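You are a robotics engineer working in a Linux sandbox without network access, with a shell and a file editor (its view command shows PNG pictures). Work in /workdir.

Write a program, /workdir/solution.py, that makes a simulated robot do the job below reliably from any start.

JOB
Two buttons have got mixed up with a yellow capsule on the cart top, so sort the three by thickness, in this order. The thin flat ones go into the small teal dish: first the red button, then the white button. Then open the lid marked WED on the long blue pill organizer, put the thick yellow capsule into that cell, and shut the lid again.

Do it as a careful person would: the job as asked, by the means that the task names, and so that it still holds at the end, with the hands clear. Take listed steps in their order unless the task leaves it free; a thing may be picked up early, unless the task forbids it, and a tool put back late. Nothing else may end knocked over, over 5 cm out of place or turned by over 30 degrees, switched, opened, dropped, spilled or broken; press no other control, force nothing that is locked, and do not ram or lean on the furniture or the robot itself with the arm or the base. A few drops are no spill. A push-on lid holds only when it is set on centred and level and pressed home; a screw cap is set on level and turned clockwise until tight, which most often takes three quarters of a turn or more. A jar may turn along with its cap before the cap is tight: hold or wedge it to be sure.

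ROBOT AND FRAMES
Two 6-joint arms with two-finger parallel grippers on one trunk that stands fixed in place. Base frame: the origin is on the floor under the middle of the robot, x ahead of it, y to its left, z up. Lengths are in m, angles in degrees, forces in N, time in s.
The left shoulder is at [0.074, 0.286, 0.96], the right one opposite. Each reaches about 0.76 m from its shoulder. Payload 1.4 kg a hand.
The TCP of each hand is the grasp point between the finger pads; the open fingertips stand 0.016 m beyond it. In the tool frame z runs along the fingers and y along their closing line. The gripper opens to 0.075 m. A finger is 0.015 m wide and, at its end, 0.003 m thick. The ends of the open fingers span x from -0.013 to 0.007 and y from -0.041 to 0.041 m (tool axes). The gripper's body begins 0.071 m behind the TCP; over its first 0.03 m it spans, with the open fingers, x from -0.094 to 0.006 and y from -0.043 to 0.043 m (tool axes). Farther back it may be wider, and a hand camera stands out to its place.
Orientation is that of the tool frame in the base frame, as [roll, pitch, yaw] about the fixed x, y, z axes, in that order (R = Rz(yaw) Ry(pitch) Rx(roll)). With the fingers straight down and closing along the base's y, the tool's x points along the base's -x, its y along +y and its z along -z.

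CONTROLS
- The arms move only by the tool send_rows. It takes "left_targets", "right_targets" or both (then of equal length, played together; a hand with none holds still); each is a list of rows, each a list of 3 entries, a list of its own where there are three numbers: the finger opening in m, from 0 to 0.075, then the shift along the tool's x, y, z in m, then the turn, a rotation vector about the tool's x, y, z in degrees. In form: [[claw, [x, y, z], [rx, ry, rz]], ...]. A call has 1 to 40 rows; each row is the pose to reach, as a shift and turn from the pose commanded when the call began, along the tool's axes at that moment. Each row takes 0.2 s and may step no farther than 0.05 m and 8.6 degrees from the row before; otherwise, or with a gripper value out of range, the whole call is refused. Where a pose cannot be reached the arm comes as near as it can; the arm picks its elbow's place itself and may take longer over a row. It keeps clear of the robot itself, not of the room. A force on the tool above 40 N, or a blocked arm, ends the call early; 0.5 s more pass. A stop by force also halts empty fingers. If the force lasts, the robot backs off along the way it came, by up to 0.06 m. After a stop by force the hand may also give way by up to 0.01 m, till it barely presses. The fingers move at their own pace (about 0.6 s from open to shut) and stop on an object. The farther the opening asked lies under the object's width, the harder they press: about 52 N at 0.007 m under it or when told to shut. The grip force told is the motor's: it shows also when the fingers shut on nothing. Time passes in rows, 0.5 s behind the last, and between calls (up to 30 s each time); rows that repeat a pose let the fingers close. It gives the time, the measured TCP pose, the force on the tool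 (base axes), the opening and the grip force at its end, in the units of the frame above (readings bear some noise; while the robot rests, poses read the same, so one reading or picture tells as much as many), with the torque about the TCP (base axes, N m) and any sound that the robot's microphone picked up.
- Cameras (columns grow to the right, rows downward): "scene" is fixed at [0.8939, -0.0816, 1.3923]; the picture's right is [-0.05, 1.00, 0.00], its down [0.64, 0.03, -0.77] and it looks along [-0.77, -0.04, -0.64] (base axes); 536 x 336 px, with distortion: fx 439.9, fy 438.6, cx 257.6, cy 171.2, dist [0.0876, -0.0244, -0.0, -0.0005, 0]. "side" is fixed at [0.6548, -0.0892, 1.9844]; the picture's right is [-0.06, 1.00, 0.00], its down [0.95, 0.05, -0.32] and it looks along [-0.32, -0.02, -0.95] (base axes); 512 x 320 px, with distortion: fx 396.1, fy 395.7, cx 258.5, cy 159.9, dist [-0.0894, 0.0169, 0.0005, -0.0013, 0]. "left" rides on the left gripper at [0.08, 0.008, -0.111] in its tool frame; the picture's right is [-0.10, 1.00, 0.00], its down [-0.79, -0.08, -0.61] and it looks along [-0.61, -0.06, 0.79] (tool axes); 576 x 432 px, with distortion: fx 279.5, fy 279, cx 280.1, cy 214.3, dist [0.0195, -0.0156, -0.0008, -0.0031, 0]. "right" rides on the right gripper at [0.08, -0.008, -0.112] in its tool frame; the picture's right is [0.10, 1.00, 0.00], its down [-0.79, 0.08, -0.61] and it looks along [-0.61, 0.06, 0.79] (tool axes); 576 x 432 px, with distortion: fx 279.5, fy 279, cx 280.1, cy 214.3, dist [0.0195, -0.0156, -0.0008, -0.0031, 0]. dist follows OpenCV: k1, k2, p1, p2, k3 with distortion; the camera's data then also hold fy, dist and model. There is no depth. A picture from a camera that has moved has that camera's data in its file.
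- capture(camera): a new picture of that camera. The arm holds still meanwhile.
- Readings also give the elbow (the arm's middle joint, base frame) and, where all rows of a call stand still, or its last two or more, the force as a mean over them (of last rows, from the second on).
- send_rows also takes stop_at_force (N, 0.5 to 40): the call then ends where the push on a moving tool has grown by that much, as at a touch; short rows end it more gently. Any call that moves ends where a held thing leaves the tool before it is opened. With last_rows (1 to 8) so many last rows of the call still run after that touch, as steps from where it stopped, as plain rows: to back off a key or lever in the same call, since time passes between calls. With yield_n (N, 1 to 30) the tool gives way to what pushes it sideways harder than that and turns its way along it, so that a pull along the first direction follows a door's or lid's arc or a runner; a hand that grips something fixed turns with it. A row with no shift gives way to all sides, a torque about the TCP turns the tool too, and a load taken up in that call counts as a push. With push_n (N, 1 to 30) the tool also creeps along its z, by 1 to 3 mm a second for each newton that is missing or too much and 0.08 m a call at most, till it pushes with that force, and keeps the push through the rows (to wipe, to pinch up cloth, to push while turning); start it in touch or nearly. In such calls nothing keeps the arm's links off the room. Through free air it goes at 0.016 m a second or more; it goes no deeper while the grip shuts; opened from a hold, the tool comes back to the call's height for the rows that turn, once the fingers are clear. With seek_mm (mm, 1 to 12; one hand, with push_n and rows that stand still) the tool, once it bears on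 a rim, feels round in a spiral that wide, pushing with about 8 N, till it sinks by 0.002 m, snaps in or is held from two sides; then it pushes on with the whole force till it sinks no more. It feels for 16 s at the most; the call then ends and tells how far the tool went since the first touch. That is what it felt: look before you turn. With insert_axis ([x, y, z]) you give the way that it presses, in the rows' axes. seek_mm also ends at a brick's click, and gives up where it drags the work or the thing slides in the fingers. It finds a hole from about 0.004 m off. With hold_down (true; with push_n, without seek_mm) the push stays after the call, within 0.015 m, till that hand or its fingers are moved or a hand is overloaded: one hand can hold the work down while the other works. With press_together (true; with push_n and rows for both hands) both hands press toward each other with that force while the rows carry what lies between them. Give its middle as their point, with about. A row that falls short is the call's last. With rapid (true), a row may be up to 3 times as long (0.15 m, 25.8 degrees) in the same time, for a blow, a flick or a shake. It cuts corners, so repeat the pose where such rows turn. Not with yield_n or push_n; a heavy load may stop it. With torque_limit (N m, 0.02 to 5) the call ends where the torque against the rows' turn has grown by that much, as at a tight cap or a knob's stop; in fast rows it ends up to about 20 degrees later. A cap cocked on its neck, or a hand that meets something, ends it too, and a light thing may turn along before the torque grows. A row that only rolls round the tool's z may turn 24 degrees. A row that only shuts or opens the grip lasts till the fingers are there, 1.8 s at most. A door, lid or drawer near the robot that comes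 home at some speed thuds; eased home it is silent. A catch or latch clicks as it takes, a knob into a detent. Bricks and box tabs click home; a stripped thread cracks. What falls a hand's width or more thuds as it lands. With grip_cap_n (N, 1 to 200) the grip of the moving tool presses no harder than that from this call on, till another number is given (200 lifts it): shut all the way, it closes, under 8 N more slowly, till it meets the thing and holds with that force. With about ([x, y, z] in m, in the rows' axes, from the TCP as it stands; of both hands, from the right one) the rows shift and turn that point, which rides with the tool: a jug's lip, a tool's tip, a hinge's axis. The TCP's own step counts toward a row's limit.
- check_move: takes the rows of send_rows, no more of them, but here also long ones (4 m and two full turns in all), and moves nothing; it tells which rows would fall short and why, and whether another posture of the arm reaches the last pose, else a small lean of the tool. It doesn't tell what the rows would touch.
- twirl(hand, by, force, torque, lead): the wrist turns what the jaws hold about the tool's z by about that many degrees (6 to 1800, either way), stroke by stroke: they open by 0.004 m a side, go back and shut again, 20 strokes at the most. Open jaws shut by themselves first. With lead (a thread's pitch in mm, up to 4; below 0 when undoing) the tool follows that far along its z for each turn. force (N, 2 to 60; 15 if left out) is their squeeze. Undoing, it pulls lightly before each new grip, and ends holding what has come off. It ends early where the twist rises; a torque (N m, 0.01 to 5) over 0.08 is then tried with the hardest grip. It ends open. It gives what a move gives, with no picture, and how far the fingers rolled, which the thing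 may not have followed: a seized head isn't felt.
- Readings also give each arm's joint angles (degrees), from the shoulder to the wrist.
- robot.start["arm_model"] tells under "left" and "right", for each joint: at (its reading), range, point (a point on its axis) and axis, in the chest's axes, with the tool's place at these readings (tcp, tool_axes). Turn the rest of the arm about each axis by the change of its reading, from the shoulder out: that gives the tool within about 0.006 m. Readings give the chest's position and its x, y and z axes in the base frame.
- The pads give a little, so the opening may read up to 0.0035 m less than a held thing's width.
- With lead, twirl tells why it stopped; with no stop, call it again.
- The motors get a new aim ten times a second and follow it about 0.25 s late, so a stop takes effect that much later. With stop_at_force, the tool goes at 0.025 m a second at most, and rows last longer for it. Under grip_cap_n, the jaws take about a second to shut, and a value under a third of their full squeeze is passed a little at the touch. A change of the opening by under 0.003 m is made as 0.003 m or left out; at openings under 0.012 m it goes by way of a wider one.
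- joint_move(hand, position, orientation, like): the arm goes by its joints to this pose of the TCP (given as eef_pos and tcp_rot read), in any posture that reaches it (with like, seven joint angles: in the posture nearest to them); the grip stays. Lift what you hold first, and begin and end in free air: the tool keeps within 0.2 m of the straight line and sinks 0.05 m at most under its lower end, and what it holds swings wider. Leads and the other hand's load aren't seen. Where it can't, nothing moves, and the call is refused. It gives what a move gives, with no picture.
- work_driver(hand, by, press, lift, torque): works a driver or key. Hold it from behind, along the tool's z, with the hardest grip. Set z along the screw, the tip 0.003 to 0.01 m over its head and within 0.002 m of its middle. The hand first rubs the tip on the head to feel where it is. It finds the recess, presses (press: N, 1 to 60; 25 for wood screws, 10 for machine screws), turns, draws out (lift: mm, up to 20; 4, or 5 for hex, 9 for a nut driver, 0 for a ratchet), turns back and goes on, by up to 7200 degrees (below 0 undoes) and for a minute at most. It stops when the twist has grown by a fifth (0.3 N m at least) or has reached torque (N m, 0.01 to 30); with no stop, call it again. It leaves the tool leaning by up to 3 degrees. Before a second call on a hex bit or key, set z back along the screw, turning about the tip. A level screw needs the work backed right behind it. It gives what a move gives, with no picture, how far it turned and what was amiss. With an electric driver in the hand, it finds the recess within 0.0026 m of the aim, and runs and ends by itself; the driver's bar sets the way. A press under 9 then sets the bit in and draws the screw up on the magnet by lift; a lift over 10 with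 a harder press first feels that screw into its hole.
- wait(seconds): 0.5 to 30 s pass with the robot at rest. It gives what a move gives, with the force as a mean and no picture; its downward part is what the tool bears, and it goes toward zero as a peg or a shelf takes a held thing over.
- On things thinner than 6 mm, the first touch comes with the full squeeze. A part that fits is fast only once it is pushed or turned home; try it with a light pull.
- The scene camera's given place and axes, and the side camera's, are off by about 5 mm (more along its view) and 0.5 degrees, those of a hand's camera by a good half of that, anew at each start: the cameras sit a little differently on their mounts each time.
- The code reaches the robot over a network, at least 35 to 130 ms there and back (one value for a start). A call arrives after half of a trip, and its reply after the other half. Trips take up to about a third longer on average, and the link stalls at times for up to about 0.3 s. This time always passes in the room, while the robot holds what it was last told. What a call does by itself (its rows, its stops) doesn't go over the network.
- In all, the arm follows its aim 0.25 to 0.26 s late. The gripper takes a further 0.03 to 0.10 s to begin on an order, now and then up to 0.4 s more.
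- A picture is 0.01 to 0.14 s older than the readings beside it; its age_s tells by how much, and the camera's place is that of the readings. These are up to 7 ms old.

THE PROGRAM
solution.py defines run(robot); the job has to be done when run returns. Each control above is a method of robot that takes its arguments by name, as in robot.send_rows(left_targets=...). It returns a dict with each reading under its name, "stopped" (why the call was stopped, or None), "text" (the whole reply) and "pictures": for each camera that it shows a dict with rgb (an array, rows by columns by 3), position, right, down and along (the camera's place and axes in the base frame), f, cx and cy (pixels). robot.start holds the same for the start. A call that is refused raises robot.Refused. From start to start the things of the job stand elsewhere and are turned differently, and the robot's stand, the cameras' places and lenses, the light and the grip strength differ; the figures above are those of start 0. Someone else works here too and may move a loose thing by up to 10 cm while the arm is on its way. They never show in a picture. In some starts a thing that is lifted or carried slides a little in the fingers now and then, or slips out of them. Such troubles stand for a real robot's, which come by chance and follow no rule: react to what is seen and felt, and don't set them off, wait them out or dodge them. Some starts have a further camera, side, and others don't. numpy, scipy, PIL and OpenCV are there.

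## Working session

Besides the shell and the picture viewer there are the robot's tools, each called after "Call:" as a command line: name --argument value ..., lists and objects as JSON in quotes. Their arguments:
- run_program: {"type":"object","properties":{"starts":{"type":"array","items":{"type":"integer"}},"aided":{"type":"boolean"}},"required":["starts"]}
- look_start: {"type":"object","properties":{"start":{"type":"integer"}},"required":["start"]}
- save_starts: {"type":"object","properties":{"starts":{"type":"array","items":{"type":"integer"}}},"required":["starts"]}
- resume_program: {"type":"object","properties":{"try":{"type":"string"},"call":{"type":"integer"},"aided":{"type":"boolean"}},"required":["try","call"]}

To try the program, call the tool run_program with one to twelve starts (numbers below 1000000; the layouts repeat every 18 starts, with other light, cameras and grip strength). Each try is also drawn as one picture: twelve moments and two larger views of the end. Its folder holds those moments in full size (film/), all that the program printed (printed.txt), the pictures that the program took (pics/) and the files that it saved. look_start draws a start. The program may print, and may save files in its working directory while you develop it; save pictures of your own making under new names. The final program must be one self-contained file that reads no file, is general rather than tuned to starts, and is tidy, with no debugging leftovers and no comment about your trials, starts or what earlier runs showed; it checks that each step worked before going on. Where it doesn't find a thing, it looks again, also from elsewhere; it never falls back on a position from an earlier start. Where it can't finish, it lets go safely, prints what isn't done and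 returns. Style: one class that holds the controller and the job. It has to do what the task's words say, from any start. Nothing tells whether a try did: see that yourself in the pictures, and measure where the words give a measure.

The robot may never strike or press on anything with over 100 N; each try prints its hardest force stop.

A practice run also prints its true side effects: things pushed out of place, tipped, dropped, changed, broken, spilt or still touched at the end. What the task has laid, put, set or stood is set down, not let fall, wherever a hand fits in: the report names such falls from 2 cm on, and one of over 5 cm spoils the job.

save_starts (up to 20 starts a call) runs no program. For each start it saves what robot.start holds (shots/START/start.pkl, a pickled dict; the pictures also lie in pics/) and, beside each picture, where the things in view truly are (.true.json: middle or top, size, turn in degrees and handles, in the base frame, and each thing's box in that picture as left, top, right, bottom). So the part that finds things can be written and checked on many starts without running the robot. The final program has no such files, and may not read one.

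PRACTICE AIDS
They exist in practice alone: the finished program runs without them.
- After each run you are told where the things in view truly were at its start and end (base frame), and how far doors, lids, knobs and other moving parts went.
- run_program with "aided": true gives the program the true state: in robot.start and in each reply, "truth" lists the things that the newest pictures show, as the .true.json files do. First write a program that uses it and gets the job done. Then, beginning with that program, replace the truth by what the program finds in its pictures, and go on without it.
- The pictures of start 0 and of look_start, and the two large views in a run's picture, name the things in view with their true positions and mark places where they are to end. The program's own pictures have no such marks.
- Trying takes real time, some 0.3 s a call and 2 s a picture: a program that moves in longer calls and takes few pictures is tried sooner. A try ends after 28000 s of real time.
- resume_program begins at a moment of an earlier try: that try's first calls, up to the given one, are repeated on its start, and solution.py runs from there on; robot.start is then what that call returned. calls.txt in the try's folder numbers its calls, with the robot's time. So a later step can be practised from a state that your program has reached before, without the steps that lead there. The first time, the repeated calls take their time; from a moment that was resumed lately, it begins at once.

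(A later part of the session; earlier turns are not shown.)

Call:
run_program --starts '[66,67,68,69,70,71,72,73,74,75,76,77]'

```text
start 66: the program ran to its end; ended at 435 s after 185 calls; force stops 0; side effects: none; picture: runs/056_start66/film.png
truly, at the start (base frame, m): coat button middle [0.422, 0.063, 0.802], turned 50.0 degrees; pill dish middle [0.53, -0.143, 0.81], turned -47.0 degrees; coat button middle [0.406, -0.043, 0.802], turned 170.0 degrees; morning pill organizer wednesday lid middle [0.473, 0.07, 0.826], turned to -0.0 degrees (shut 0.0, open 110.0); fish oil capsule middle [0.409, 0.145, 0.805], turned -62.0 degrees; morning pill organizer wednesday cell top [0.478, 0.07, 0.804], turned -90.0 degrees; microwave power dial middle [0.433, 0.37, 1.04], turned to 180.0 degrees (shut 0.0, open 180.0); microwave timer middle [0.433, 0.37, 0.93], turned to 0.0 degrees (shut 0.0, open 200.0); morning pill organizer sunday lid middle [0.473, 0.177, 0.826], turned to -0.0 degrees (shut 0.0, open 110.0); morning pill organizer monday lid middle [0.473, 0.141, 0.826], turned to -0.0 degrees (shut 0.0, open 110.0); morning pill organizer tuesday lid middle [0.473, 0.106, 0.826], turned to -0.0 degrees (shut 0.0, open 110.0); morning pill organizer saturday lid middle [0.473, -0.037, 0.826], turned to -0.0 degrees (shut 0.0, open 110.0); morning pill organizer friday lid middle [0.473, -0.002, 0.826], turned to -0.0 degrees (shut 0.0, open 110.0); morning pill organizer middle [0.478, 0.07, 0.812], turned -90.0 degrees; morning pill organizer thursday lid middle [0.473, 0.034, 0.826], turned to -0.0 degrees (shut 0.0, open 110.0); cart leaf bracket middle [0.389, 0.384, 0.733], turned to 0.0 degrees (shut 0.0, open 90.0)
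truly, at the end (base frame, m): coat button middle [0.549, -0.141, 0.807], turned 49.0 degrees; pill dish middle [0.53, -0.143, 0.81], turned -48.0 degrees; coat button middle [0.513, -0.149, 0.807], turned 166.0 degrees; morning pill organizer wednesday lid middle [0.48, 0.07, 0.826], turned to -0.0 degrees (shut 0.0, open 110.0); morning pill organizer wednesday cell top [0.485, 0.069, 0.804], turned -93.0 degrees; microwave power dial middle [0.433, 0.37, 1.04], turned to 180.0 degrees (shut 0.0, open 180.0); morning pill organizer sunday lid middle [0.485, 0.177, 0.826], turned to -0.0 degrees (shut 0.0, open 110.0); cart leaf bracket middle [0.389, 0.384, 0.733], turned to 0.0 degrees (shut 0.0, open 90.0); morning pill organizer monday lid middle [0.484, 0.141, 0.826], turned to -0.0 degrees (shut 0.0, open 110.0); morning pill organizer tuesday lid middle [0.482, 0.105, 0.826], turned to -0.0 degrees (shut 0.0, open 110.0); morning pill organizer middle [0.485, 0.069, 0.812], turned -93.0 degrees; morning pill organizer thursday lid middle [0.479, 0.034, 0.826], turned to -0.0 degrees (shut 0.0, open 110.0); morning pill organizer saturday lid middle [0.476, -0.037, 0.826], turned to -0.0 degrees (shut 0.0, open 110.0); morning pill organizer friday lid middle [0.477, -0.002, 0.826], turned to -0.0 degrees (shut 0.0, open 110.0); microwave door middle [0.453, 0.626, 0.972], turned to 0.0 degrees (shut 0.0, open 100.0); utensil carousel turntable middle [0.55, 0.518, 1.148], turned to 0.0 degrees (shut 0.0, open 360.0)
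truly, parts that move: morning pill organizer wednesday lid turns from 0 (shut) to 110 (open) degrees: -0 at the start, -0 to 109.7 on the way, -0 at the end; microwave power dial turns from 0 (shut) to 180 (open) degrees: 180 at the start, 180 to 180 on the way, 180 at the end; microwave timer turns from 0 (shut) to 200 (open) degrees: 0 at the start, 0 to 0 on the way, 0 at the end; morning pill organizer sunday lid turns from 0 (shut) to 110 (open) degrees: -0 at the start, -0 to -0 on the way, -0 at the end; morning pill organizer monday lid turns from 0 (shut) to 110 (open) degrees: -0 at the start, -0 to -0 on the way, -0 at the end; morning pill organizer tuesday lid turns from 0 (shut) to 110 (open) degrees: -0 at the start, -0 to -0 on the way, -0 at the end; morning pill organizer saturday lid turns from 0 (shut) to 110 (open) degrees: -0 at the start, -0 to -0 on the way, -0 at the end; morning pill organizer friday lid turns from 0 (shut) to 110 (open) degrees: -0 at the start, -0 to -0 on the way, -0 at the end

start 67: the program ran to its end; ended at 395 s after 166 calls; force stops 1, the hardest at 40 N; side effects: none; picture: runs/056_start67/film.png
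truly, at the start (base frame, m): coat button middle [0.425, 0.043, 0.802], turned -52.0 degrees; pill dish middle [0.495, -0.109, 0.81], turned 78.0 degrees; coat button middle [0.367, -0.085, 0.802], turned -178.0 degrees; morning pill organizer wednesday lid middle [0.497, 0.12, 0.826], turned to -0.0 degrees (shut 0.0, open 110.0); fish oil capsule middle [0.397, 0.105, 0.805], turned 53.0 degrees; morning pill organizer wednesday cell top [0.502, 0.12, 0.804], turned -90.0 degrees; microwave power dial middle [0.383, 0.42, 1.04], turned to 180.0 degrees (shut 0.0, open 180.0); microwave timer middle [0.383, 0.42, 0.93], turned to 0.0 degrees (shut 0.0, open 200.0); morning pill organizer monday lid middle [0.497, 0.191, 0.826], turned to -0.0 degrees (shut 0.0, open 110.0); morning pill organizer tuesday lid middle [0.497, 0.156, 0.826], turned to -0.0 degrees (shut 0.0, open 110.0); morning pill organizer sunday lid middle [0.497, 0.227, 0.826], turned to -0.0 degrees (shut 0.0, open 110.0); morning pill organizer thursday lid middle [0.497, 0.084, 0.826], turned to -0.0 degrees (shut 0.0, open 110.0); morning pill organizer middle [0.502, 0.12, 0.812], turned -90.0 degrees; morning pill organizer saturday lid middle [0.497, 0.013, 0.826], turned to -0.0 degrees (shut 0.0, open 110.0); morning pill organizer friday lid middle [0.497, 0.048, 0.826], turned to -0.0 degrees (shut 0.0, open 110.0); cart leaf bracket middle [0.339, 0.434, 0.733], turned to 0.0 degrees (shut 0.0, open 90.0)
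truly, at the end (base frame, m): coat button middle [0.481, -0.111, 0.807], turned -52.0 degrees; pill dish middle [0.495, -0.109, 0.81], turned 78.0 degrees; coat button middle [0.514, -0.109, 0.807], turned -177.0 degrees; morning pill organizer wednesday lid middle [0.503, 0.12, 0.826], turned to -0.0 degrees (shut 0.0, open 110.0); morning pill organizer wednesday cell top [0.508, 0.12, 0.804], turned -92.0 degrees; microwave power dial middle [0.383, 0.42, 1.04], turned to 180.0 degrees (shut 0.0, open 180.0); morning pill organizer sunday lid middle [0.506, 0.228, 0.826], turned to -0.0 degrees (shut 0.0, open 110.0); cart leaf bracket middle [0.339, 0.434, 0.733], turned to 0.0 degrees (shut 0.0, open 90.0); morning pill organizer monday lid middle [0.505, 0.192, 0.826], turned to -0.0 degrees (shut 0.0, open 110.0); morning pill organizer tuesday lid middle [0.504, 0.156, 0.826], turned to -0.0 degrees (shut 0.0, open 110.0); morning pill organizer middle [0.508, 0.12, 0.812], turned -92.0 degrees; morning pill organizer thursday lid middle [0.502, 0.085, 0.826], turned to -0.0 degrees (shut 0.0, open 110.0); morning pill organizer friday lid middle [0.501, 0.049, 0.826], turned to -0.0 degrees (shut 0.0, open 110.0); morning pill organizer saturday lid middle [0.5, 0.013, 0.826], turned to -0.0 degrees (shut 0.0, open 110.0); utensil carousel turntable middle [0.5, 0.568, 1.148], turned to 0.0 degrees (shut 0.0, open 360.0); microwave door middle [0.403, 0.676, 0.972], turned to 0.0 degrees (shut 0.0, open 100.0)
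truly, parts that move: morning pill organizer wednesday lid turns from 0 (shut) to 110 (open) degrees: -0 at the start, -0 to 105.6 on the way, -0 at the end; microwave power dial turns from 0 (shut) to 180 (open) degrees: 180 at the start, 180 to 180 on the way, 180 at the end; microwave timer turns from 0 (shut) to 200 (open) degrees: 0 at the start, 0 to 0 on the way, 0 at the end; morning pill organizer monday lid turns from 0 (shut) to 110 (open) degrees: -0 at the start, -0 to -0 on the way, -0 at the end; morning pill organizer tuesday lid turns from 0 (shut) to 110 (open) degrees: -0 at the start, -0 to -0 on the way, -0 at the end; morning pill organizer sunday lid turns from 0 (shut) to 110 (open) degrees: -0 at the start, -0 to -0 on the way, -0 at the end; morning pill organizer thursday lid turns from 0 (shut) to 110 (open) degrees: -0 at the start, -0 to -0 on the way, -0 at the end; morning pill organizer saturday lid turns from 0 (shut) to 110 (open) degrees: -0 at the start, -0 to -0 on the way, -0 at the end

start 68: the program ran to its end; ended at 438 s after 189 calls; force stops 0; side effects: none; picture: runs/056_start68/film.png
truly, at the start (base frame, m): coat button middle [0.37, -0.097, 0.802], turned -134.0 degrees; pill dish middle [0.47, -0.213, 0.81], turned 0.0 degrees; coat button middle [0.382, -0.186, 0.802], turned 93.0 degrees; morning pill organizer wednesday lid middle [0.465, -0.023, 0.826], turned to -0.0 degrees (shut 0.0, open 110.0); fish oil capsule middle [0.38, -0.044, 0.805], turned -148.0 degrees; morning pill organizer wednesday cell top [0.47, -0.023, 0.804], turned -90.0 degrees; morning pill organizer saturday lid middle [0.465, -0.13, 0.826], turned to -0.0 degrees (shut 0.0, open 110.0); morning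 pill organizer sunday lid middle [0.465, 0.084, 0.826], turned to -0.0 degrees (shut 0.0, open 110.0); morning pill organizer monday lid middle [0.465, 0.048, 0.826], turned to -0.0 degrees (shut 0.0, open 110.0); morning pill organizer tuesday lid middle [0.465, 0.013, 0.826], turned to -0.0 degrees (shut 0.0, open 110.0); microwave power dial middle [0.383, 0.32, 1.04], turned to 180.0 degrees (shut 0.0, open 180.0); morning pill organizer friday lid middle [0.465, -0.095, 0.826], turned to -0.0 degrees (shut 0.0, open 110.0); microwave timer middle [0.383, 0.32, 0.93], turned to 0.0 degrees (shut 0.0, open 200.0); morning pill organizer thursday lid middle [0.465, -0.059, 0.826], turned to -0.0 degrees (shut 0.0, open 110.0); morning pill organizer middle [0.47, -0.023, 0.812], turned -90.0 degrees; cart leaf bracket middle [0.339, 0.334, 0.733], turned to 0.0 degrees (shut 0.0, open 90.0)
truly, at the end (base frame, m): coat button middle [0.453, -0.214, 0.807], turned -135.0 degrees; pill dish middle [0.47, -0.213, 0.81], turned 0.0 degrees; coat button middle [0.489, -0.214, 0.807], turned 96.0 degrees; morning pill organizer wednesday lid middle [0.47, -0.024, 0.826], turned to -0.0 degrees (shut 0.0, open 110.0); morning pill organizer wednesday cell top [0.475, -0.024, 0.804], turned -92.0 degrees; microwave power dial middle [0.383, 0.32, 1.04], turned to 180.0 degrees (shut 0.0, open 180.0); cart leaf bracket middle [0.339, 0.334, 0.733], turned to 0.0 degrees (shut 0.0, open 90.0); morning pill organizer saturday lid middle [0.467, -0.131, 0.826], turned to -0.0 degrees (shut 0.0, open 110.0); morning pill organizer sunday lid middle [0.474, 0.083, 0.826], turned to -0.0 degrees (shut 0.0, open 110.0); morning pill organizer friday lid middle [0.468, -0.095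, 0.826], turned to -0.0 degrees (shut 0.0, open 110.0); morning pill organizer monday lid middle [0.473, 0.048, 0.826], turned to -0.0 degrees (shut 0.0, open 110.0); morning pill organizer thursday lid middle [0.469, -0.059, 0.826], turned to -0.0 degrees (shut 0.0, open 110.0); microwave door middle [0.403, 0.576, 0.972], turned to 0.0 degrees (shut 0.0, open 100.0); morning pill organizer tuesday lid middle [0.472, 0.012, 0.826], turned to -0.0 degrees (shut 0.0, open 110.0); morning pill organizer middle [0.475, -0.024, 0.812], turned -92.0 degrees; microwave middle [0.591, 0.52, 0.967], turned -90.0 degrees
truly, parts that move: morning pill organizer wednesday lid turns from 0 (shut) to 110 (open) degrees: -0 at the start, -0 to 108.5 on the way, -0 at the end; morning pill organizer saturday lid turns from 0 (shut) to 110 (open) degrees: -0 at the start, -0 to -0 on the way, -0 at the end; morning pill organizer sunday lid turns from 0 (shut) to 110 (open) degrees: -0 at the start, -0 to -0 on the way, -0 at the end; morning pill organizer monday lid turns from 0 (shut) to 110 (open) degrees: -0 at the start, -0 to -0 on the way, -0 at the end; morning pill organizer tuesday lid turns from 0 (shut) to 110 (open) degrees: -0 at the start, -0 to -0 on the way, -0 at the end; microwave power dial turns from 0 (shut) to 180 (open) degrees: 180 at the start, 180 to 180 on the way, 180 at the end; morning pill organizer friday lid turns from 0 (shut) to 110 (open) degrees: -0 at the start, -0 to -0 on the way, -0 at the end; microwave timer turns from 0 (shut) to 200 (open) degrees: 0 at the start, 0 to 0 on the way, 0 at the end

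start 69: the program ran to its end; ended at 504 s after 220 calls; force stops 0; side effects: none; picture: runs/056_start69/film.png
truly, at the start (base frame, m): coat button middle [0.416, 0.039, 0.802], turned -47.0 degrees; pill dish middle [0.503, -0.131, 0.81], turned -8.0 degrees; coat button middle [0.413, -0.108, 0.802], turned -169.0 degrees; morning pill organizer wednesday lid middle [0.515, 0.103, 0.826], turned to -0.0 degrees (shut 0.0, open 110.0); fish oil capsule middle [0.456, 0.081, 0.805], turned -164.0 degrees; morning pill organizer wednesday cell top [0.52, 0.103, 0.804], turned -90.0 degrees; microwave power dial middle [0.433, 0.37, 1.04], turned to 180.0 degrees (shut 0.0, open 180.0); microwave timer middle [0.433, 0.37, 0.93], turned to 0.0 degrees (shut 0.0, open 200.0); morning pill organizer monday lid middle [0.515, 0.174, 0.826], turned to -0.0 degrees (shut 0.0, open 110.0); morning pill organizer tuesday lid middle [0.515, 0.139, 0.826], turned to -0.0 degrees (shut 0.0, open 110.0); morning pill organizer sunday lid middle [0.515, 0.21, 0.826], turned to -0.0 degrees (shut 0.0, open 110.0); morning pill organizer thursday lid middle [0.515, 0.067, 0.826], turned to -0.0 degrees (shut 0.0, open 110.0); morning pill organizer middle [0.52, 0.103, 0.812], turned -90.0 degrees; morning pill organizer friday lid middle [0.515, 0.031, 0.826], turned to -0.0 degrees (shut 0.0, open 110.0); morning pill organizer saturday lid middle [0.515, -0.004, 0.826], turned to -0.0 degrees (shut 0.0, open 110.0); cart leaf bracket middle [0.389, 0.384, 0.733], turned to 0.0 degrees (shut 0.0, open 90.0)
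truly, at the end (base frame, m): coat button middle [0.483, -0.127, 0.807], turned -45.0 degrees; pill dish middle [0.503, -0.131, 0.81], turned -8.0 degrees; coat button middle [0.522, -0.13, 0.807], turned -170.0 degrees; morning pill organizer wednesday lid middle [0.52, 0.103, 0.826], turned to -0.0 degrees (shut 0.0, open 110.0); morning pill organizer wednesday cell top [0.525, 0.102, 0.804], turned -92.0 degrees; microwave power dial middle [0.433, 0.37, 1.04], turned to 180.0 degrees (shut 0.0, open 180.0); cart leaf bracket middle [0.389, 0.384, 0.733], turned to 0.0 degrees (shut 0.0, open 90.0); morning pill organizer sunday lid middle [0.525, 0.21, 0.826], turned to -0.0 degrees (shut 0.0, open 110.0); morning pill organizer monday lid middle [0.523, 0.174, 0.826], turned to -0.0 degrees (shut 0.0, open 110.0); morning pill organizer tuesday lid middle [0.522, 0.138, 0.826], turned to -0.0 degrees (shut 0.0, open 110.0); morning pill organizer middle [0.525, 0.103, 0.812], turned -92.0 degrees; morning pill organizer thursday lid middle [0.519, 0.067, 0.826], turned to -0.0 degrees (shut 0.0, open 110.0); morning pill organizer friday lid middle [0.518, 0.031, 0.826], turned to -0.0 degrees (shut 0.0, open 110.0); morning pill organizer saturday lid middle [0.516, -0.004, 0.826], turned to -0.0 degrees (shut 0.0, open 110.0); microwave door middle [0.453, 0.626, 0.972], turned to 0.0 degrees (shut 0.0, open 100.0); utensil carousel turntable middle [0.55, 0.518, 1.148], turned to 0.0 degrees (shut 0.0, open 360.0)
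truly, parts that move: morning pill organizer wednesday lid turns from 0 (shut) to 110 (open) degrees: -0 at the start, -0 to 108.6 on the way, -0 at the end; microwave power dial turns from 0 (shut) to 180 (open) degrees: 180 at the start, 180 to 180 on the way, 180 at the end; microwave timer turns from 0 (shut) to 200 (open) degrees: 0 at the start, 0 to 0 on the way, 0 at the end; morning pill organizer monday lid turns from 0 (shut) to 110 (open) degrees: -0 at the start, -0 to -0 on the way, -0 at the end; morning pill organizer tuesday lid turns from 0 (shut) to 110 (open) degrees: -0 at the start, -0 to -0 on the way, -0 at the end; morning pill organizer sunday lid turns from 0 (shut) to 110 (open) degrees: -0 at the start, -0 to -0 on the way, -0 at the end; morning pill organizer thursday lid turns from 0 (shut) to 110 (open) degrees: -0 at the start, -0 to -0 on the way, -0 at the end; morning pill organizer friday lid turns from 0 (shut) to 110 (open) degrees: -0 at the start, -0 to -0 on the way, -0 at the end

start 70: the program ran to its end; ended at 459 s after 197 calls; force stops 0; side effects: none; picture: runs/056_start70/film.png
truly, at the start (base frame, m): coat button middle [0.458, 0.04, 0.802], turned -12.0 degrees; pill dish middle [0.533, -0.215, 0.81], turned 16.0 degrees; coat button middle [0.434, -0.13, 0.802], turned -117.0 degrees; morning pill organizer wednesday lid middle [0.515, 0.075, 0.826], turned to -0.0 degrees (shut 0.0, open 110.0); fish oil capsule middle [0.416, 0.123, 0.805], turned 26.0 degrees; morning pill organizer wednesday cell top [0.52, 0.075, 0.804], turned -90.0 degrees; microwave power dial middle [0.433, 0.32, 1.04], turned to 180.0 degrees (shut 0.0, open 180.0); microwave timer middle [0.433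, 0.32, 0.93], turned to 0.0 degrees (shut 0.0, open 200.0); morning pill organizer tuesday lid middle [0.515, 0.111, 0.826], turned to -0.0 degrees (shut 0.0, open 110.0); morning pill organizer monday lid middle [0.515, 0.146, 0.826], turned to -0.0 degrees (shut 0.0, open 110.0); morning pill organizer thursday lid middle [0.515, 0.039, 0.826], turned to -0.0 degrees (shut 0.0, open 110.0); morning pill organizer sunday lid middle [0.515, 0.182, 0.826], turned to -0.0 degrees (shut 0.0, open 110.0); morning pill organizer saturday lid middle [0.515, -0.032, 0.826], turned to -0.0 degrees (shut 0.0, open 110.0); morning pill organizer middle [0.52, 0.075, 0.812], turned -90.0 degrees; morning pill organizer friday lid middle [0.515, 0.003, 0.826], turned to -0.0 degrees (shut 0.0, open 110.0); cart leaf bracket middle [0.389, 0.334, 0.733], turned to 0.0 degrees (shut 0.0, open 90.0)
truly, at the end (base frame, m): coat button middle [0.553, -0.214, 0.807], turned -12.0 degrees; pill dish middle [0.533, -0.215, 0.81], turned 15.0 degrees; coat button middle [0.525, -0.206, 0.807], turned -117.0 degrees; morning pill organizer wednesday lid middle [0.517, 0.076, 0.826], turned to -0.0 degrees (shut 0.0, open 110.0); fish oil capsule middle [0.522, 0.076, 0.809], turned 0.0 degrees; morning pill organizer wednesday cell top [0.522, 0.076, 0.804], turned -90.0 degrees; microwave timer middle [0.433, 0.32, 0.93], turned to 0.0 degrees (shut 0.0, open 200.0); microwave power dial middle [0.433, 0.32, 1.04], turned to 180.0 degrees (shut 0.0, open 180.0); cart leaf bracket middle [0.389, 0.334, 0.733], turned to 0.0 degrees (shut 0.0, open 90.0); morning pill organizer sunday lid middle [0.518, 0.183, 0.826], turned to -0.0 degrees (shut 0.0, open 110.0); morning pill organizer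 monday lid middle [0.518, 0.147, 0.826], turned to -0.0 degrees (shut 0.0, open 110.0); morning pill organizer tuesday lid middle [0.517, 0.112, 0.826], turned to -0.0 degrees (shut 0.0, open 110.0); microwave door middle [0.453, 0.576, 0.972], turned to 0.0 degrees (shut 0.0, open 100.0); morning pill organizer middle [0.522, 0.076, 0.812], turned -90.0 degrees; morning pill organizer thursday lid middle [0.517, 0.04, 0.826], turned to -0.0 degrees (shut 0.0, open 110.0); morning pill organizer saturday lid middle [0.517, -0.031, 0.826], turned to -0.0 degrees (shut 0.0, open 110.0)
truly, parts that move: morning pill organizer wednesday lid turns from 0 (shut) to 110 (open) degrees: -0 at the start, -0 to 103.1 on the way, -0 at the end; microwave power dial turns from 0 (shut) to 180 (open) degrees: 180 at the start, 180 to 180 on the way, 180 at the end; microwave timer turns from 0 (shut) to 200 (open) degrees: 0 at the start, 0 to 0 on the way, 0 at the end; morning pill organizer tuesday lid turns from 0 (shut) to 110 (open) degrees: -0 at the start, -0 to -0 on the way, -0 at the end; morning pill organizer monday lid turns from 0 (shut) to 110 (open) degrees: -0 at the start, -0 to -0 on the way, -0 at the end; morning pill organizer thursday lid turns from 0 (shut) to 110 (open) degrees: -0 at the start, -0 to -0 on the way, -0 at the end; morning pill organizer sunday lid turns from 0 (shut) to 110 (open) degrees: -0 at the start, -0 to -0 on the way, -0 at the end; morning pill organizer saturday lid turns from 0 (shut) to 110 (open) degrees: -0 at the start, -0 to -0 on the way, -0 at the end

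start 71: the program ran to its end; ended at 396 s after 160 calls; force stops 0; side effects: none; picture: runs/056_start71/film.png
truly, at the start (base frame, m): coat button middle [0.39, 0.004, 0.802], turned 67.0 degrees; pill dish middle [0.568, -0.217, 0.81], turned 80.0 degrees; coat button middle [0.372, -0.065, 0.802], turned 68.0 degrees; morning pill organizer wednesday lid middle [0.444, 0.02, 0.826], turned to -0.0 degrees (shut 0.0, open 110.0); fish oil capsule middle [0.394, 0.097, 0.805], turned 33.0 degrees; morning pill organizer wednesday cell top [0.449, 0.02, 0.804], turned -90.0 degrees; microwave power dial middle [0.383, 0.32, 1.04], turned to 180.0 degrees (shut 0.0, open 180.0); microwave timer middle [0.383, 0.32, 0.93], turned to 0.0 degrees (shut 0.0, open 200.0); morning pill organizer sunday lid middle [0.444, 0.127, 0.826], turned to -0.0 degrees (shut 0.0, open 110.0); morning pill organizer monday lid middle [0.444, 0.091, 0.826], turned to -0.0 degrees (shut 0.0, open 110.0); morning pill organizer tuesday lid middle [0.444, 0.056, 0.826], turned to -0.0 degrees (shut 0.0, open 110.0); morning pill organizer saturday lid middle [0.444, -0.087, 0.826], turned to -0.0 degrees (shut 0.0, open 110.0); morning pill organizer friday lid middle [0.444, -0.052, 0.826], turned to -0.0 degrees (shut 0.0, open 110.0); morning pill organizer middle [0.449, 0.02, 0.812], turned -90.0 degrees; morning pill organizer thursday lid middle [0.444, -0.016, 0.826], turned to -0.0 degrees (shut 0.0, open 110.0); cart leaf bracket middle [0.339, 0.334, 0.733], turned to 0.0 degrees (shut 0.0, open 90.0)
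truly, at the end (base frame, m): coat button middle [0.587, -0.219, 0.807], turned 64.0 degrees; pill dish middle [0.568, -0.217, 0.81], turned 80.0 degrees; coat button middle [0.554, -0.218, 0.807], turned 67.0 degrees; morning pill organizer wednesday lid middle [0.453, 0.021, 0.826], turned to -0.0 degrees (shut 0.0, open 110.0); fish oil capsule middle [0.458, 0.018, 0.809], turned -2.0 degrees; morning pill organizer wednesday cell top [0.458, 0.021, 0.804], turned -92.0 degrees; cart leaf bracket middle [0.339, 0.334, 0.733], turned to 0.0 degrees (shut 0.0, open 90.0); morning pill organizer sunday lid middle [0.457, 0.128, 0.826], turned to -0.0 degrees (shut 0.0, open 110.0); morning pill organizer monday lid middle [0.456, 0.092, 0.826], turned to -0.0 degrees (shut 0.0, open 110.0); morning pill organizer saturday lid middle [0.448, -0.086, 0.826], turned to -0.0 degrees (shut 0.0, open 110.0); morning pill organizer tuesday lid middle [0.454, 0.057, 0.826], turned to -0.0 degrees (shut 0.0, open 110.0); microwave door middle [0.403, 0.576, 0.972], turned to 0.0 degrees (shut 0.0, open 100.0); morning pill organizer friday lid middle [0.45, -0.05, 0.826], turned to -0.0 degrees (shut 0.0, open 110.0); utensil carousel turntable middle [0.5, 0.468, 1.148], turned to 0.0 degrees (shut 0.0, open 360.0); morning pill organizer middle [0.458, 0.021, 0.812], turned -92.0 degrees; morning pill organizer thursday lid middle [0.451, -0.015, 0.826], turned to -0.0 degrees (shut 0.0, open 110.0)
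truly, parts that move: morning pill organizer wednesday lid turns from 0 (shut) to 110 (open) degrees: -0 at the start, -0 to 107.4 on the way, -0 at the end; microwave power dial turns from 0 (shut) to 180 (open) degrees: 180 at the start, 180 to 180 on the way, 180 at the end; microwave timer turns from 0 (shut) to 200 (open) degrees: 0 at the start, 0 to 0 on the way, 0 at the end; morning pill organizer sunday lid turns from 0 (shut) to 110 (open) degrees: -0 at the start, -0 to -0 on the way, -0 at the end; morning pill organizer monday lid turns from 0 (shut) to 110 (open) degrees: -0 at the start, -0 to -0 on the way, -0 at the end; morning pill organizer tuesday lid turns from 0 (shut) to 110 (open) degrees: -0 at the start, -0 to -0 on the way, -0 at the end; morning pill organizer saturday lid turns from 0 (shut) to 110 (open) degrees: -0 at the start, -0 to -0 on the way, -0 at the end; morning pill organizer friday lid turns from 0 (shut) to 110 (open) degrees: -0 at the start, -0 to -0 on the way, -0 at the end

start 72: the program ran to its end; ended at 413 s after 171 calls; force stops 0; side effects: none; picture: runs/056_start72/film.png
truly, at the start (base frame, m): coat button middle [0.356, -0.119, 0.802], turned -9.0 degrees; pill dish middle [0.47, -0.217, 0.81], turned 0.0 degrees; coat button middle [0.379, -0.207, 0.802], turned 74.0 degrees; morning pill organizer wednesday lid middle [0.465, -0.027, 0.826], turned to -0.0 degrees (shut 0.0, open 110.0); fish oil capsule middle [0.38, 0.039, 0.805], turned 160.0 degrees; morning pill organizer wednesday cell top [0.47, -0.027, 0.804], turned -90.0 degrees; morning pill organizer saturday lid middle [0.465, -0.134, 0.826], turned to -0.0 degrees (shut 0.0, open 110.0); morning pill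 organizer sunday lid middle [0.465, 0.08, 0.826], turned to -0.0 degrees (shut 0.0, open 110.0); morning pill organizer monday lid middle [0.465, 0.044, 0.826], turned to -0.0 degrees (shut 0.0, open 110.0); morning pill organizer tuesday lid middle [0.465, 0.009, 0.826], turned to -0.0 degrees (shut 0.0, open 110.0); morning pill organizer friday lid middle [0.465, -0.099, 0.826], turned to -0.0 degrees (shut 0.0, open 110.0); microwave timer middle [0.383, 0.32, 0.93], turned to 0.0 degrees (shut 0.0, open 200.0); morning pill organizer thursday lid middle [0.465, -0.063, 0.826], turned to -0.0 degrees (shut 0.0, open 110.0); morning pill organizer middle [0.47, -0.027, 0.812], turned -90.0 degrees; cart leaf bracket middle [0.339, 0.334, 0.733], turned to 0.0 degrees (shut 0.0, open 90.0)
truly, at the end (base frame, m): coat button middle [0.452, -0.218, 0.807], turned -9.0 degrees; pill dish middle [0.47, -0.217, 0.81], turned 0.0 degrees; coat button middle [0.495, -0.217, 0.807], turned 74.0 degrees; morning pill organizer wednesday lid middle [0.47, -0.026, 0.826], turned to -0.0 degrees (shut 0.0, open 110.0); morning pill organizer wednesday cell top [0.475, -0.026, 0.804], turned -91.0 degrees; cart leaf bracket middle [0.339, 0.334, 0.733], turned to 0.0 degrees (shut 0.0, open 90.0); morning pill organizer saturday lid middle [0.467, -0.133, 0.826], turned to -0.0 degrees (shut 0.0, open 110.0); morning pill organizer friday lid middle [0.468, -0.098, 0.826], turned to -0.0 degrees (shut 0.0, open 110.0); morning pill organizer sunday lid middle [0.473, 0.081, 0.826], turned to -0.0 degrees (shut 0.0, open 110.0); morning pill organizer thursday lid middle [0.469, -0.062, 0.826], turned to -0.0 degrees (shut 0.0, open 110.0); microwave door middle [0.403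, 0.576, 0.972], turned to 0.0 degrees (shut 0.0, open 100.0); morning pill organizer monday lid middle [0.472, 0.045, 0.826], turned to -0.0 degrees (shut 0.0, open 110.0); utensil carousel turntable middle [0.5, 0.468, 1.148], turned to 0.0 degrees (shut 0.0, open 360.0); morning pill organizer middle [0.475, -0.026, 0.812], turned -91.0 degrees; morning pill organizer tuesday lid middle [0.471, 0.009, 0.826], turned to -0.0 degrees (shut 0.0, open 110.0); microwave middle [0.591, 0.52, 0.967], turned -90.0 degrees
truly, parts that move: morning pill organizer wednesday lid turns from 0 (shut) to 110 (open) degrees: -0 at the start, -0 to 105.8 on the way, -0 at the end; morning pill organizer saturday lid turns from 0 (shut) to 110 (open) degrees: -0 at the start, -0 to -0 on the way, -0 at the end; morning pill organizer sunday lid turns from 0 (shut) to 110 (open) degrees: -0 at the start, -0 to -0 on the way, -0 at the end; morning pill organizer monday lid turns from 0 (shut) to 110 (open) degrees: -0 at the start, -0 to -0 on the way, -0 at the end; morning pill organizer tuesday lid turns from 0 (shut) to 110 (open) degrees: -0 at the start, -0 to -0 on the way, -0 at the end; morning pill organizer friday lid turns from 0 (shut) to 110 (open) degrees: -0 at the start, -0 to -0 on the way, -0 at the end; microwave timer turns from 0 (shut) to 200 (open) degrees: 0 at the start, 0 to 0 on the way, 0 at the end; morning pill organizer thursday lid turns from 0 (shut) to 110 (open) degrees: -0 at the start, -0 to -0 on the way, -0 at the end

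start 73: the program ran to its end; ended at 407 s after 173 calls; force stops 0; side effects: none; picture: runs/056_start73/film.png
truly, at the start (base frame, m): coat button middle [0.393, 0.035, 0.802], turned 26.0 degrees; pill dish middle [0.548, -0.111, 0.81], turned 45.0 degrees; coat button middle [0.356, -0.113, 0.802], turned -94.0 degrees; morning pill organizer wednesday lid middle [0.465, 0.106, 0.826], turned to -0.0 degrees (shut 0.0, open 110.0); fish oil capsule middle [0.385, 0.109, 0.805], turned -159.0 degrees; morning pill organizer wednesday cell top [0.47, 0.106, 0.804], turned -90.0 degrees; microwave power dial middle [0.383, 0.37, 1.04], turned to 180.0 degrees (shut 0.0, open 180.0); microwave timer middle [0.383, 0.37, 0.93], turned to 0.0 degrees (shut 0.0, open 200.0); morning pill organizer monday lid middle [0.465, 0.177, 0.826], turned to -0.0 degrees (shut 0.0, open 110.0); morning pill organizer sunday lid middle [0.465, 0.213, 0.826], turned to -0.0 degrees (shut 0.0, open 110.0); morning pill organizer tuesday lid middle [0.465, 0.142, 0.826], turned to -0.0 degrees (shut 0.0, open 110.0); morning pill organizer thursday lid middle [0.465, 0.07, 0.826], turned to -0.0 degrees (shut 0.0, open 110.0); morning pill organizer saturday lid middle [0.465, -0.001, 0.826], turned to -0.0 degrees (shut 0.0, open 110.0); morning pill organizer middle [0.47, 0.106, 0.812], turned -90.0 degrees; morning pill organizer friday lid middle [0.465, 0.034, 0.826], turned to -0.0 degrees (shut 0.0, open 110.0); cart leaf bracket middle [0.339, 0.384, 0.733], turned to 0.0 degrees (shut 0.0, open 90.0)
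truly, at the end (base frame, m): coat button middle [0.57, -0.109, 0.807], turned 28.0 degrees; pill dish middle [0.549, -0.111, 0.81], turned 45.0 degrees; coat button middle [0.539, -0.11, 0.807], turned -96.0 degrees; morning pill organizer wednesday lid middle [0.47, 0.107, 0.826], turned to -0.0 degrees (shut 0.0, open 110.0); fish oil capsule middle [0.474, 0.105, 0.809], turned 146.0 degrees; morning pill organizer wednesday cell top [0.475, 0.107, 0.804], turned -91.0 degrees; morning pill organizer sunday lid middle [0.473, 0.214, 0.826], turned to -0.0 degrees (shut 0.0, open 110.0); cart leaf bracket middle [0.339, 0.384, 0.733], turned to 0.0 degrees (shut 0.0, open 90.0); morning pill organizer monday lid middle [0.472, 0.178, 0.826], turned to -0.0 degrees (shut 0.0, open 110.0); morning pill organizer tuesday lid middle [0.471, 0.143, 0.826], turned to -0.0 degrees (shut 0.0, open 110.0); morning pill organizer middle [0.475, 0.107, 0.812], turned -91.0 degrees; morning pill organizer thursday lid middle [0.469, 0.071, 0.826], turned to -0.0 degrees (shut 0.0, open 110.0); morning pill organizer friday lid middle [0.469, 0.035, 0.826], turned to -0.0 degrees (shut 0.0, open 110.0); morning pill organizer saturday lid middle [0.468, 0.0, 0.826], turned to -0.0 degrees (shut 0.0, open 110.0); microwave door middle [0.403, 0.626, 0.972], turned to 0.0 degrees (shut 0.0, open 100.0); utensil carousel turntable middle [0.5, 0.518, 1.148], turned to 0.0 degrees (shut 0.0, open 360.0)
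truly, parts that move: morning pill organizer wednesday lid turns from 0 (shut) to 110 (open) degrees: -0 at the start, -0 to 108.8 on the way, -0 at the end; microwave power dial turns from 0 (shut) to 180 (open) degrees: 180 at the start, 180 to 180 on the way, 180 at the end; microwave timer turns from 0 (shut) to 200 (open) degrees: 0 at the start, 0 to 0 on the way, 0 at the end; morning pill organizer monday lid turns from 0 (shut) to 110 (open) degrees: -0 at the start, -0 to -0 on the way, -0 at the end; morning pill organizer sunday lid turns from 0 (shut) to 110 (open) degrees: -0 at the start, -0 to -0 on the way, -0 at the end; morning pill organizer tuesday lid turns from 0 (shut) to 110 (open) degrees: -0 at the start, -0 to -0 on the way, -0 at the end; morning pill organizer thursday lid turns from 0 (shut) to 110 (open) degrees: -0 at the start, -0 to -0 on the way, -0 at the end; morning pill organizer saturday lid turns from 0 (shut) to 110 (open) degrees: -0 at the start, -0 to -0 on the way, -0 at the end

start 74: the program ran to its end; ended at 512 s after 222 calls; force stops 0; side effects: none; picture: runs/056_start74/film.png
truly, at the start (base frame, m): coat button middle [0.358, 0.008, 0.802], turned 146.0 degrees; pill dish middle [0.53, -0.174, 0.81], turned -15.0 degrees; coat button middle [0.396, -0.026, 0.802], turned -31.0 degrees; morning pill organizer wednesday lid middle [0.465, 0.059, 0.826], turned to -0.0 degrees (shut 0.0, open 110.0); fish oil capsule middle [0.412, 0.038, 0.805], turned -66.0 degrees; morning pill organizer wednesday cell top [0.47, 0.059, 0.804], turned -90.0 degrees; microwave power dial middle [0.383, 0.32, 1.04], turned to 180.0 degrees (shut 0.0, open 180.0); microwave timer middle [0.383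, 0.32, 0.93], turned to 0.0 degrees (shut 0.0, open 200.0); morning pill organizer sunday lid middle [0.465, 0.166, 0.826], turned to -0.0 degrees (shut 0.0, open 110.0); morning pill organizer monday lid middle [0.465, 0.13, 0.826], turned to -0.0 degrees (shut 0.0, open 110.0); morning pill organizer tuesday lid middle [0.465, 0.095, 0.826], turned to -0.0 degrees (shut 0.0, open 110.0); morning pill organizer saturday lid middle [0.465, -0.048, 0.826], turned to -0.0 degrees (shut 0.0, open 110.0); morning pill organizer friday lid middle [0.465, -0.013, 0.826], turned to -0.0 degrees (shut 0.0, open 110.0); morning pill organizer thursday lid middle [0.465, 0.023, 0.826], turned to -0.0 degrees (shut 0.0, open 110.0); morning pill organizer middle [0.47, 0.059, 0.812], turned -90.0 degrees; cart leaf bracket middle [0.339, 0.334, 0.733], turned to 0.0 degrees (shut 0.0, open 90.0)
truly, at the end (base frame, m): coat button middle [0.515, -0.174, 0.807], turned 147.0 degrees; pill dish middle [0.531, -0.173, 0.81], turned -15.0 degrees; coat button middle [0.552, -0.171, 0.807], turned -27.0 degrees; morning pill organizer wednesday lid middle [0.47, 0.06, 0.826], turned to -0.0 degrees (shut 0.0, open 110.0); fish oil capsule middle [0.475, 0.059, 0.809], turned -31.0 degrees; morning pill organizer wednesday cell top [0.475, 0.06, 0.804], turned -91.0 degrees; microwave power dial middle [0.383, 0.32, 1.04], turned to 180.0 degrees (shut 0.0, open 180.0); cart leaf bracket middle [0.339, 0.334, 0.733], turned to 0.0 degrees (shut 0.0, open 90.0); morning pill organizer sunday lid middle [0.471, 0.167, 0.826], turned to -0.0 degrees (shut 0.0, open 110.0); morning pill organizer monday lid middle [0.471, 0.131, 0.826], turned to -0.0 degrees (shut 0.0, open 110.0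); morning pill organizer tuesday lid middle [0.47, 0.096, 0.826], turned to -0.0 degrees (shut 0.0, open 110.0); microwave door middle [0.403, 0.576, 0.972], turned to 0.0 degrees (shut 0.0, open 100.0); morning pill organizer saturday lid middle [0.468, -0.047, 0.826], turned to -0.0 degrees (shut 0.0, open 110.0); morning pill organizer middle [0.475, 0.06, 0.812], turned -91.0 degrees; morning pill organizer thursday lid middle [0.469, 0.024, 0.826], turned to -0.0 degrees (shut 0.0, open 110.0); morning pill organizer friday lid middle [0.469, -0.011, 0.826], turned to -0.0 degrees (shut 0.0, open 110.0)
truly, parts that move: morning pill organizer wednesday lid turns from 0 (shut) to 110 (open) degrees: -0 at the start, -0 to 108.3 on the way, -0 at the end; microwave power dial turns from 0 (shut) to 180 (open) degrees: 180 at the start, 180 to 180 on the way, 180 at the end; microwave timer turns from 0 (shut) to 200 (open) degrees: 0 at the start, 0 to 0 on the way, 0 at the end; morning pill organizer sunday lid turns from 0 (shut) to 110 (open) degrees: -0 at the start, -0 to -0 on the way, -0 at the end; morning pill organizer monday lid turns from 0 (shut) to 110 (open) degrees: -0 at the start, -0 to -0 on the way, -0 at the end; morning pill organizer tuesday lid turns from 0 (shut) to 110 (open) degrees: -0 at the start, -0 to -0 on the way, -0 at the end; morning pill organizer saturday lid turns from 0 (shut) to 110 (open) degrees: -0 at the start, -0 to -0 on the way, -0 at the end; morning pill organizer friday lid turns from 0 (shut) to 110 (open) degrees: -0 at the start, -0 to -0 on the way, -0 at the end

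start 75: the program ran to its end; ended at 483 s after 209 calls; force stops 0; side effects: none; picture: runs/056_start75/film.png
truly, at the start (base frame, m): coat button middle [0.396, -0.053, 0.802], turned 56.0 degrees; pill dish middle [0.516, -0.195, 0.81], turned 124.0 degrees; coat button middle [0.39, -0.109, 0.802], turned 119.0 degrees; morning pill organizer wednesday lid middle [0.495, 0.02, 0.826], turned to -0.0 degrees (shut 0.0, open 110.0); fish oil capsule middle [0.437, 0.009, 0.805], turned 26.0 degrees; morning pill organizer wednesday cell top [0.5, 0.02, 0.804], turned -90.0 degrees; morning pill organizer saturday lid middle [0.495, -0.087, 0.826], turned to -0.0 degrees (shut 0.0, open 110.0); microwave timer middle [0.383, 0.32, 0.93], turned to 0.0 degrees (shut 0.0, open 200.0); morning pill organizer tuesday lid middle [0.495, 0.056, 0.826], turned to -0.0 degrees (shut 0.0, open 110.0); morning pill organizer friday lid middle [0.495, -0.052, 0.826], turned to -0.0 degrees (shut 0.0, open 110.0); morning pill organizer monday lid middle [0.495, 0.091, 0.826], turned to -0.0 degrees (shut 0.0, open 110.0); morning pill organizer sunday lid middle [0.495, 0.127, 0.826], turned to -0.0 degrees (shut 0.0, open 110.0); morning pill organizer thursday lid middle [0.495, -0.016, 0.826], turned to -0.0 degrees (shut 0.0, open 110.0); morning pill organizer middle [0.5, 0.02, 0.812], turned -90.0 degrees; cart leaf bracket middle [0.339, 0.334, 0.733], turned to 0.0 degrees (shut 0.0, open 90.0)
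truly, at the end (base frame, m): coat button middle [0.502, -0.191, 0.807], turned 55.0 degrees; pill dish middle [0.519, -0.195, 0.81], turned 124.0 degrees; coat button middle [0.536, -0.199, 0.807], turned 102.0 degrees; morning pill organizer wednesday lid middle [0.501, 0.021, 0.826], turned to -0.0 degrees (shut 0.0, open 110.0); morning pill organizer wednesday cell top [0.506, 0.02, 0.804], turned -91.0 degrees; cart leaf bracket middle [0.339, 0.334, 0.733], turned to 0.0 degrees (shut 0.0, open 90.0); morning pill organizer sunday lid middle [0.503, 0.128, 0.826], turned to -0.0 degrees (shut 0.0, open 110.0); microwave door middle [0.403, 0.576, 0.972], turned to 0.0 degrees (shut 0.0, open 100.0); morning pill organizer saturday lid middle [0.498, -0.087, 0.826], turned to -0.0 degrees (shut 0.0, open 110.0); morning pill organizer monday lid middle [0.502, 0.092, 0.826], turned to -0.0 degrees (shut 0.0, open 110.0); utensil carousel turntable middle [0.5, 0.468, 1.148], turned to 0.0 degrees (shut 0.0, open 360.0); morning pill organizer friday lid middle [0.499, -0.051, 0.826], turned to -0.0 degrees (shut 0.0, open 110.0); morning pill organizer tuesday lid middle [0.502, 0.056, 0.826], turned to -0.0 degrees (shut 0.0, open 110.0); microwave middle [0.591, 0.52, 0.967], turned -90.0 degrees; morning pill organizer thursday lid middle [0.5, -0.015, 0.826], turned to -0.0 degrees (shut 0.0, open 110.0); morning pill organizer middle [0.506, 0.021, 0.812], turned -91.0 degrees
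truly, parts that move: morning pill organizer wednesday lid turns from 0 (shut) to 110 (open) degrees: -0 at the start, -0 to 105.3 on the way, -0 at the end; morning pill organizer saturday lid turns from 0 (shut) to 110 (open) degrees: -0 at the start, -0 to -0 on the way, -0 at the end; microwave timer turns from 0 (shut) to 200 (open) degrees: 0 at the start, 0 to 0 on the way, 0 at the end; morning pill organizer tuesday lid turns from 0 (shut) to 110 (open) degrees: -0 at the start, -0 to -0 on the way, -0 at the end; morning pill organizer friday lid turns from 0 (shut) to 110 (open) degrees: -0 at the start, -0 to -0 on the way, -0 at the end; morning pill organizer monday lid turns from 0 (shut) to 110 (open) degrees: -0 at the start, -0 to -0 on the way, -0 at the end; morning pill organizer sunday lid turns from 0 (shut) to 110 (open) degrees: -0 at the start, -0 to -0 on the way, -0 at the end; morning pill organizer thursday lid turns from 0 (shut) to 110 (open) degrees: -0 at the start, -0 to -0 on the way, -0 at the end

start 76: the program ran to its end; ended at 410 s after 173 calls; force stops 0; side effects: none; picture: runs/056_start76/film.png
truly, at the start (base frame, m): coat button middle [0.382, 0.037, 0.802], turned 128.0 degrees; pill dish middle [0.52, -0.092, 0.81], turned 125.0 degrees; coat button middle [0.371, -0.108, 0.802], turned 115.0 degrees; morning pill organizer wednesday lid middle [0.465, 0.117, 0.826], turned to -0.0 degrees (shut 0.0, open 110.0); fish oil capsule middle [0.391, 0.086, 0.805], turned 164.0 degrees; morning pill organizer wednesday cell top [0.47, 0.117, 0.804], turned -90.0 degrees; microwave power dial middle [0.383, 0.37, 1.04], turned to 180.0 degrees (shut 0.0, open 180.0); microwave timer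 middle [0.383, 0.37, 0.93], turned to 0.0 degrees (shut 0.0, open 200.0); morning pill organizer tuesday lid middle [0.465, 0.153, 0.826], turned to -0.0 degrees (shut 0.0, open 110.0); morning pill organizer monday lid middle [0.465, 0.188, 0.826], turned to -0.0 degrees (shut 0.0, open 110.0); morning pill organizer sunday lid middle [0.465, 0.224, 0.826], turned to -0.0 degrees (shut 0.0, open 110.0); morning pill organizer thursday lid middle [0.465, 0.081, 0.826], turned to -0.0 degrees (shut 0.0, open 110.0); morning pill organizer middle [0.47, 0.117, 0.812], turned -90.0 degrees; morning pill organizer friday lid middle [0.465, 0.045, 0.826], turned to -0.0 degrees (shut 0.0, open 110.0); morning pill organizer saturday lid middle [0.465, 0.01, 0.826], turned to -0.0 degrees (shut 0.0, open 110.0); cart leaf bracket middle [0.339, 0.384, 0.733], turned to 0.0 degrees (shut 0.0, open 90.0)
truly, at the end (base frame, m): coat button middle [0.511, -0.088, 0.807], turned 128.0 degrees; pill dish middle [0.521, -0.089, 0.81], turned 127.0 degrees; coat button middle [0.537, -0.091, 0.807], turned 115.0 degrees; morning pill organizer wednesday lid middle [0.473, 0.119, 0.826], turned to -0.0 degrees (shut 0.0, open 110.0); morning pill organizer wednesday cell top [0.478, 0.119, 0.804], turned -91.0 degrees; microwave power dial middle [0.383, 0.37, 1.04], turned to 180.0 degrees (shut 0.0, open 180.0); morning pill organizer sunday lid middle [0.475, 0.226, 0.826], turned to -0.0 degrees (shut 0.0, open 110.0); cart leaf bracket middle [0.339, 0.384, 0.733], turned to 0.0 degrees (shut 0.0, open 90.0); morning pill organizer monday lid middle [0.474, 0.191, 0.826], turned to -0.0 degrees (shut 0.0, open 110.0); morning pill organizer tuesday lid middle [0.473,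 0.155, 0.826], turned to -0.0 degrees (shut 0.0, open 110.0); morning pill organizer middle [0.478, 0.119, 0.812], turned -91.0 degrees; morning pill organizer thursday lid middle [0.472, 0.083, 0.826], turned to -0.0 degrees (shut 0.0, open 110.0); morning pill organizer friday lid middle [0.471, 0.048, 0.826], turned to -0.0 degrees (shut 0.0, open 110.0); morning pill organizer saturday lid middle [0.47, 0.012, 0.826], turned to -0.0 degrees (shut 0.0, open 110.0); microwave door middle [0.403, 0.626, 0.972], turned to 0.0 degrees (shut 0.0, open 100.0); utensil carousel turntable middle [0.5, 0.518, 1.148], turned to 0.0 degrees (shut 0.0, open 360.0)
truly, parts that move: morning pill organizer wednesday lid turns from 0 (shut) to 110 (open) degrees: -0 at the start, -0 to 109.3 on the way, -0 at the end; microwave power dial turns from 0 (shut) to 180 (open) degrees: 180 at the start, 180 to 180 on the way, 180 at the end; microwave timer turns from 0 (shut) to 200 (open) degrees: 0 at the start, 0 to 0 on the way, 0 at the end; morning pill organizer tuesday lid turns from 0 (shut) to 110 (open) degrees: -0 at the start, -0 to -0 on the way, -0 at the end; morning pill organizer monday lid turns from 0 (shut) to 110 (open) degrees: -0 at the start, -0 to -0 on the way, -0 at the end; morning pill organizer sunday lid turns from 0 (shut) to 110 (open) degrees: -0 at the start, -0 to -0 on the way, -0 at the end; morning pill organizer thursday lid turns from 0 (shut) to 110 (open) degrees: -0 at the start, -0 to -0 on the way, -0 at the end; morning pill organizer friday lid turns from 0 (shut) to 110 (open) degrees: -0 at the start, -0 to -0 on the way, -0 at the end

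start 77: the program ran to its end; ended at 433 s after 186 calls; force stops 0; side effects: none; picture: runs/056_start77/film.png
truly, at the start (base frame, m): coat button middle [0.387, 0.073, 0.802], turned 9.0 degrees; pill dish middle [0.442, -0.182, 0.81], turned 144.0 degrees; coat button middle [0.37, -0.028, 0.802], turned 84.0 degrees; morning pill organizer wednesday lid middle [0.465, 0.1, 0.826], turned to -0.0 degrees (shut 0.0, open 110.0); fish oil capsule middle [0.364, 0.133, 0.805], turned 146.0 degrees; morning pill organizer wednesday cell top [0.47, 0.1, 0.804], turned -90.0 degrees; microwave power dial middle [0.383, 0.32, 1.04], turned to 180.0 degrees (shut 0.0, open 180.0); microwave timer middle [0.383, 0.32, 0.93], turned to 0.0 degrees (shut 0.0, open 200.0); morning pill organizer tuesday lid middle [0.465, 0.136, 0.826], turned to -0.0 degrees (shut 0.0, open 110.0); morning pill organizer monday lid middle [0.465, 0.171, 0.826], turned to -0.0 degrees (shut 0.0, open 110.0); morning pill organizer sunday lid middle [0.465, 0.207, 0.826], turned to -0.0 degrees (shut 0.0, open 110.0); morning pill organizer thursday lid middle [0.465, 0.064, 0.826], turned to -0.0 degrees (shut 0.0, open 110.0); morning pill organizer middle [0.47, 0.1, 0.812], turned -90.0 degrees; morning pill organizer friday lid middle [0.465, 0.028, 0.826], turned to -0.0 degrees (shut 0.0, open 110.0); morning pill organizer saturday lid middle [0.465, -0.007, 0.826], turned to -0.0 degrees (shut 0.0, open 110.0); cart leaf bracket middle [0.339, 0.334, 0.733], turned to 0.0 degrees (shut 0.0, open 90.0)
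truly, at the end (base frame, m): coat button middle [0.424, -0.183, 0.807], turned 9.0 degrees; pill dish middle [0.442, -0.182, 0.81], turned 144.0 degrees; coat button middle [0.461, -0.184, 0.807], turned 81.0 degrees; morning pill organizer wednesday lid middle [0.475, 0.099, 0.826], turned to -0.0 degrees (shut 0.0, open 110.0); fish oil capsule middle [0.481, 0.103, 0.809], turned 171.0 degrees; morning pill organizer wednesday cell top [0.48, 0.099, 0.804], turned -94.0 degrees; microwave power dial middle [0.383, 0.32, 1.04], turned to 180.0 degrees (shut 0.0, open 180.0); cart leaf bracket middle [0.339, 0.334, 0.733], turned to 0.0 degrees (shut 0.0, open 90.0); morning pill organizer sunday lid middle [0.482, 0.206, 0.826], turned to -0.0 degrees (shut 0.0, open 110.0); morning pill organizer monday lid middle [0.48, 0.17, 0.826], turned to -0.0 degrees (shut 0.0, open 110.0); morning pill organizer tuesday lid middle [0.478, 0.135, 0.826], turned to -0.0 degrees (shut 0.0, open 110.0); morning pill organizer middle [0.48, 0.099, 0.812], turned -94.0 degrees; morning pill organizer thursday lid middle [0.473, 0.063, 0.826], turned to -0.0 degrees (shut 0.0, open 110.0); morning pill organizer friday lid middle [0.471, 0.028, 0.826], turned to -0.0 degrees (shut 0.0, open 110.0); morning pill organizer saturday lid middle [0.468, -0.008, 0.826], turned to -0.0 degrees (shut 0.0, open 110.0); microwave middle [0.591, 0.52, 0.967], turned -90.0 degrees
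truly, parts that move: morning pill organizer wednesday lid turns from 0 (shut) to 110 (open) degrees: -0 at the start, -0 to 110 on the way, -0 at the end; microwave power dial turns from 0 (shut) to 180 (open) degrees: 180 at the start, 180 to 180 on the way, 180 at the end; microwave timer turns from 0 (shut) to 200 (open) degrees: 0 at the start, 0 to 0 on the way, 0 at the end; morning pill organizer tuesday lid turns from 0 (shut) to 110 (open) degrees: -0 at the start, -0 to -0 on the way, -0 at the end; morning pill organizer monday lid turns from 0 (shut) to 110 (open) degrees: -0 at the start, -0 to -0 on the way, -0 at the end; morning pill organizer sunday lid turns from 0 (shut) to 110 (open) degrees: -0 at the start, -0 to -0 on the way, -0 at the end; morning pill organizer thursday lid turns from 0 (shut) to 110 (open) degrees: -0 at the start, -0 to -0 on the way, -0 at the end; morning pill organizer friday lid turns from 0 (shut) to 110 (open) degrees: -0 at the start, -0 to -0 on the way, -0 at the end
```

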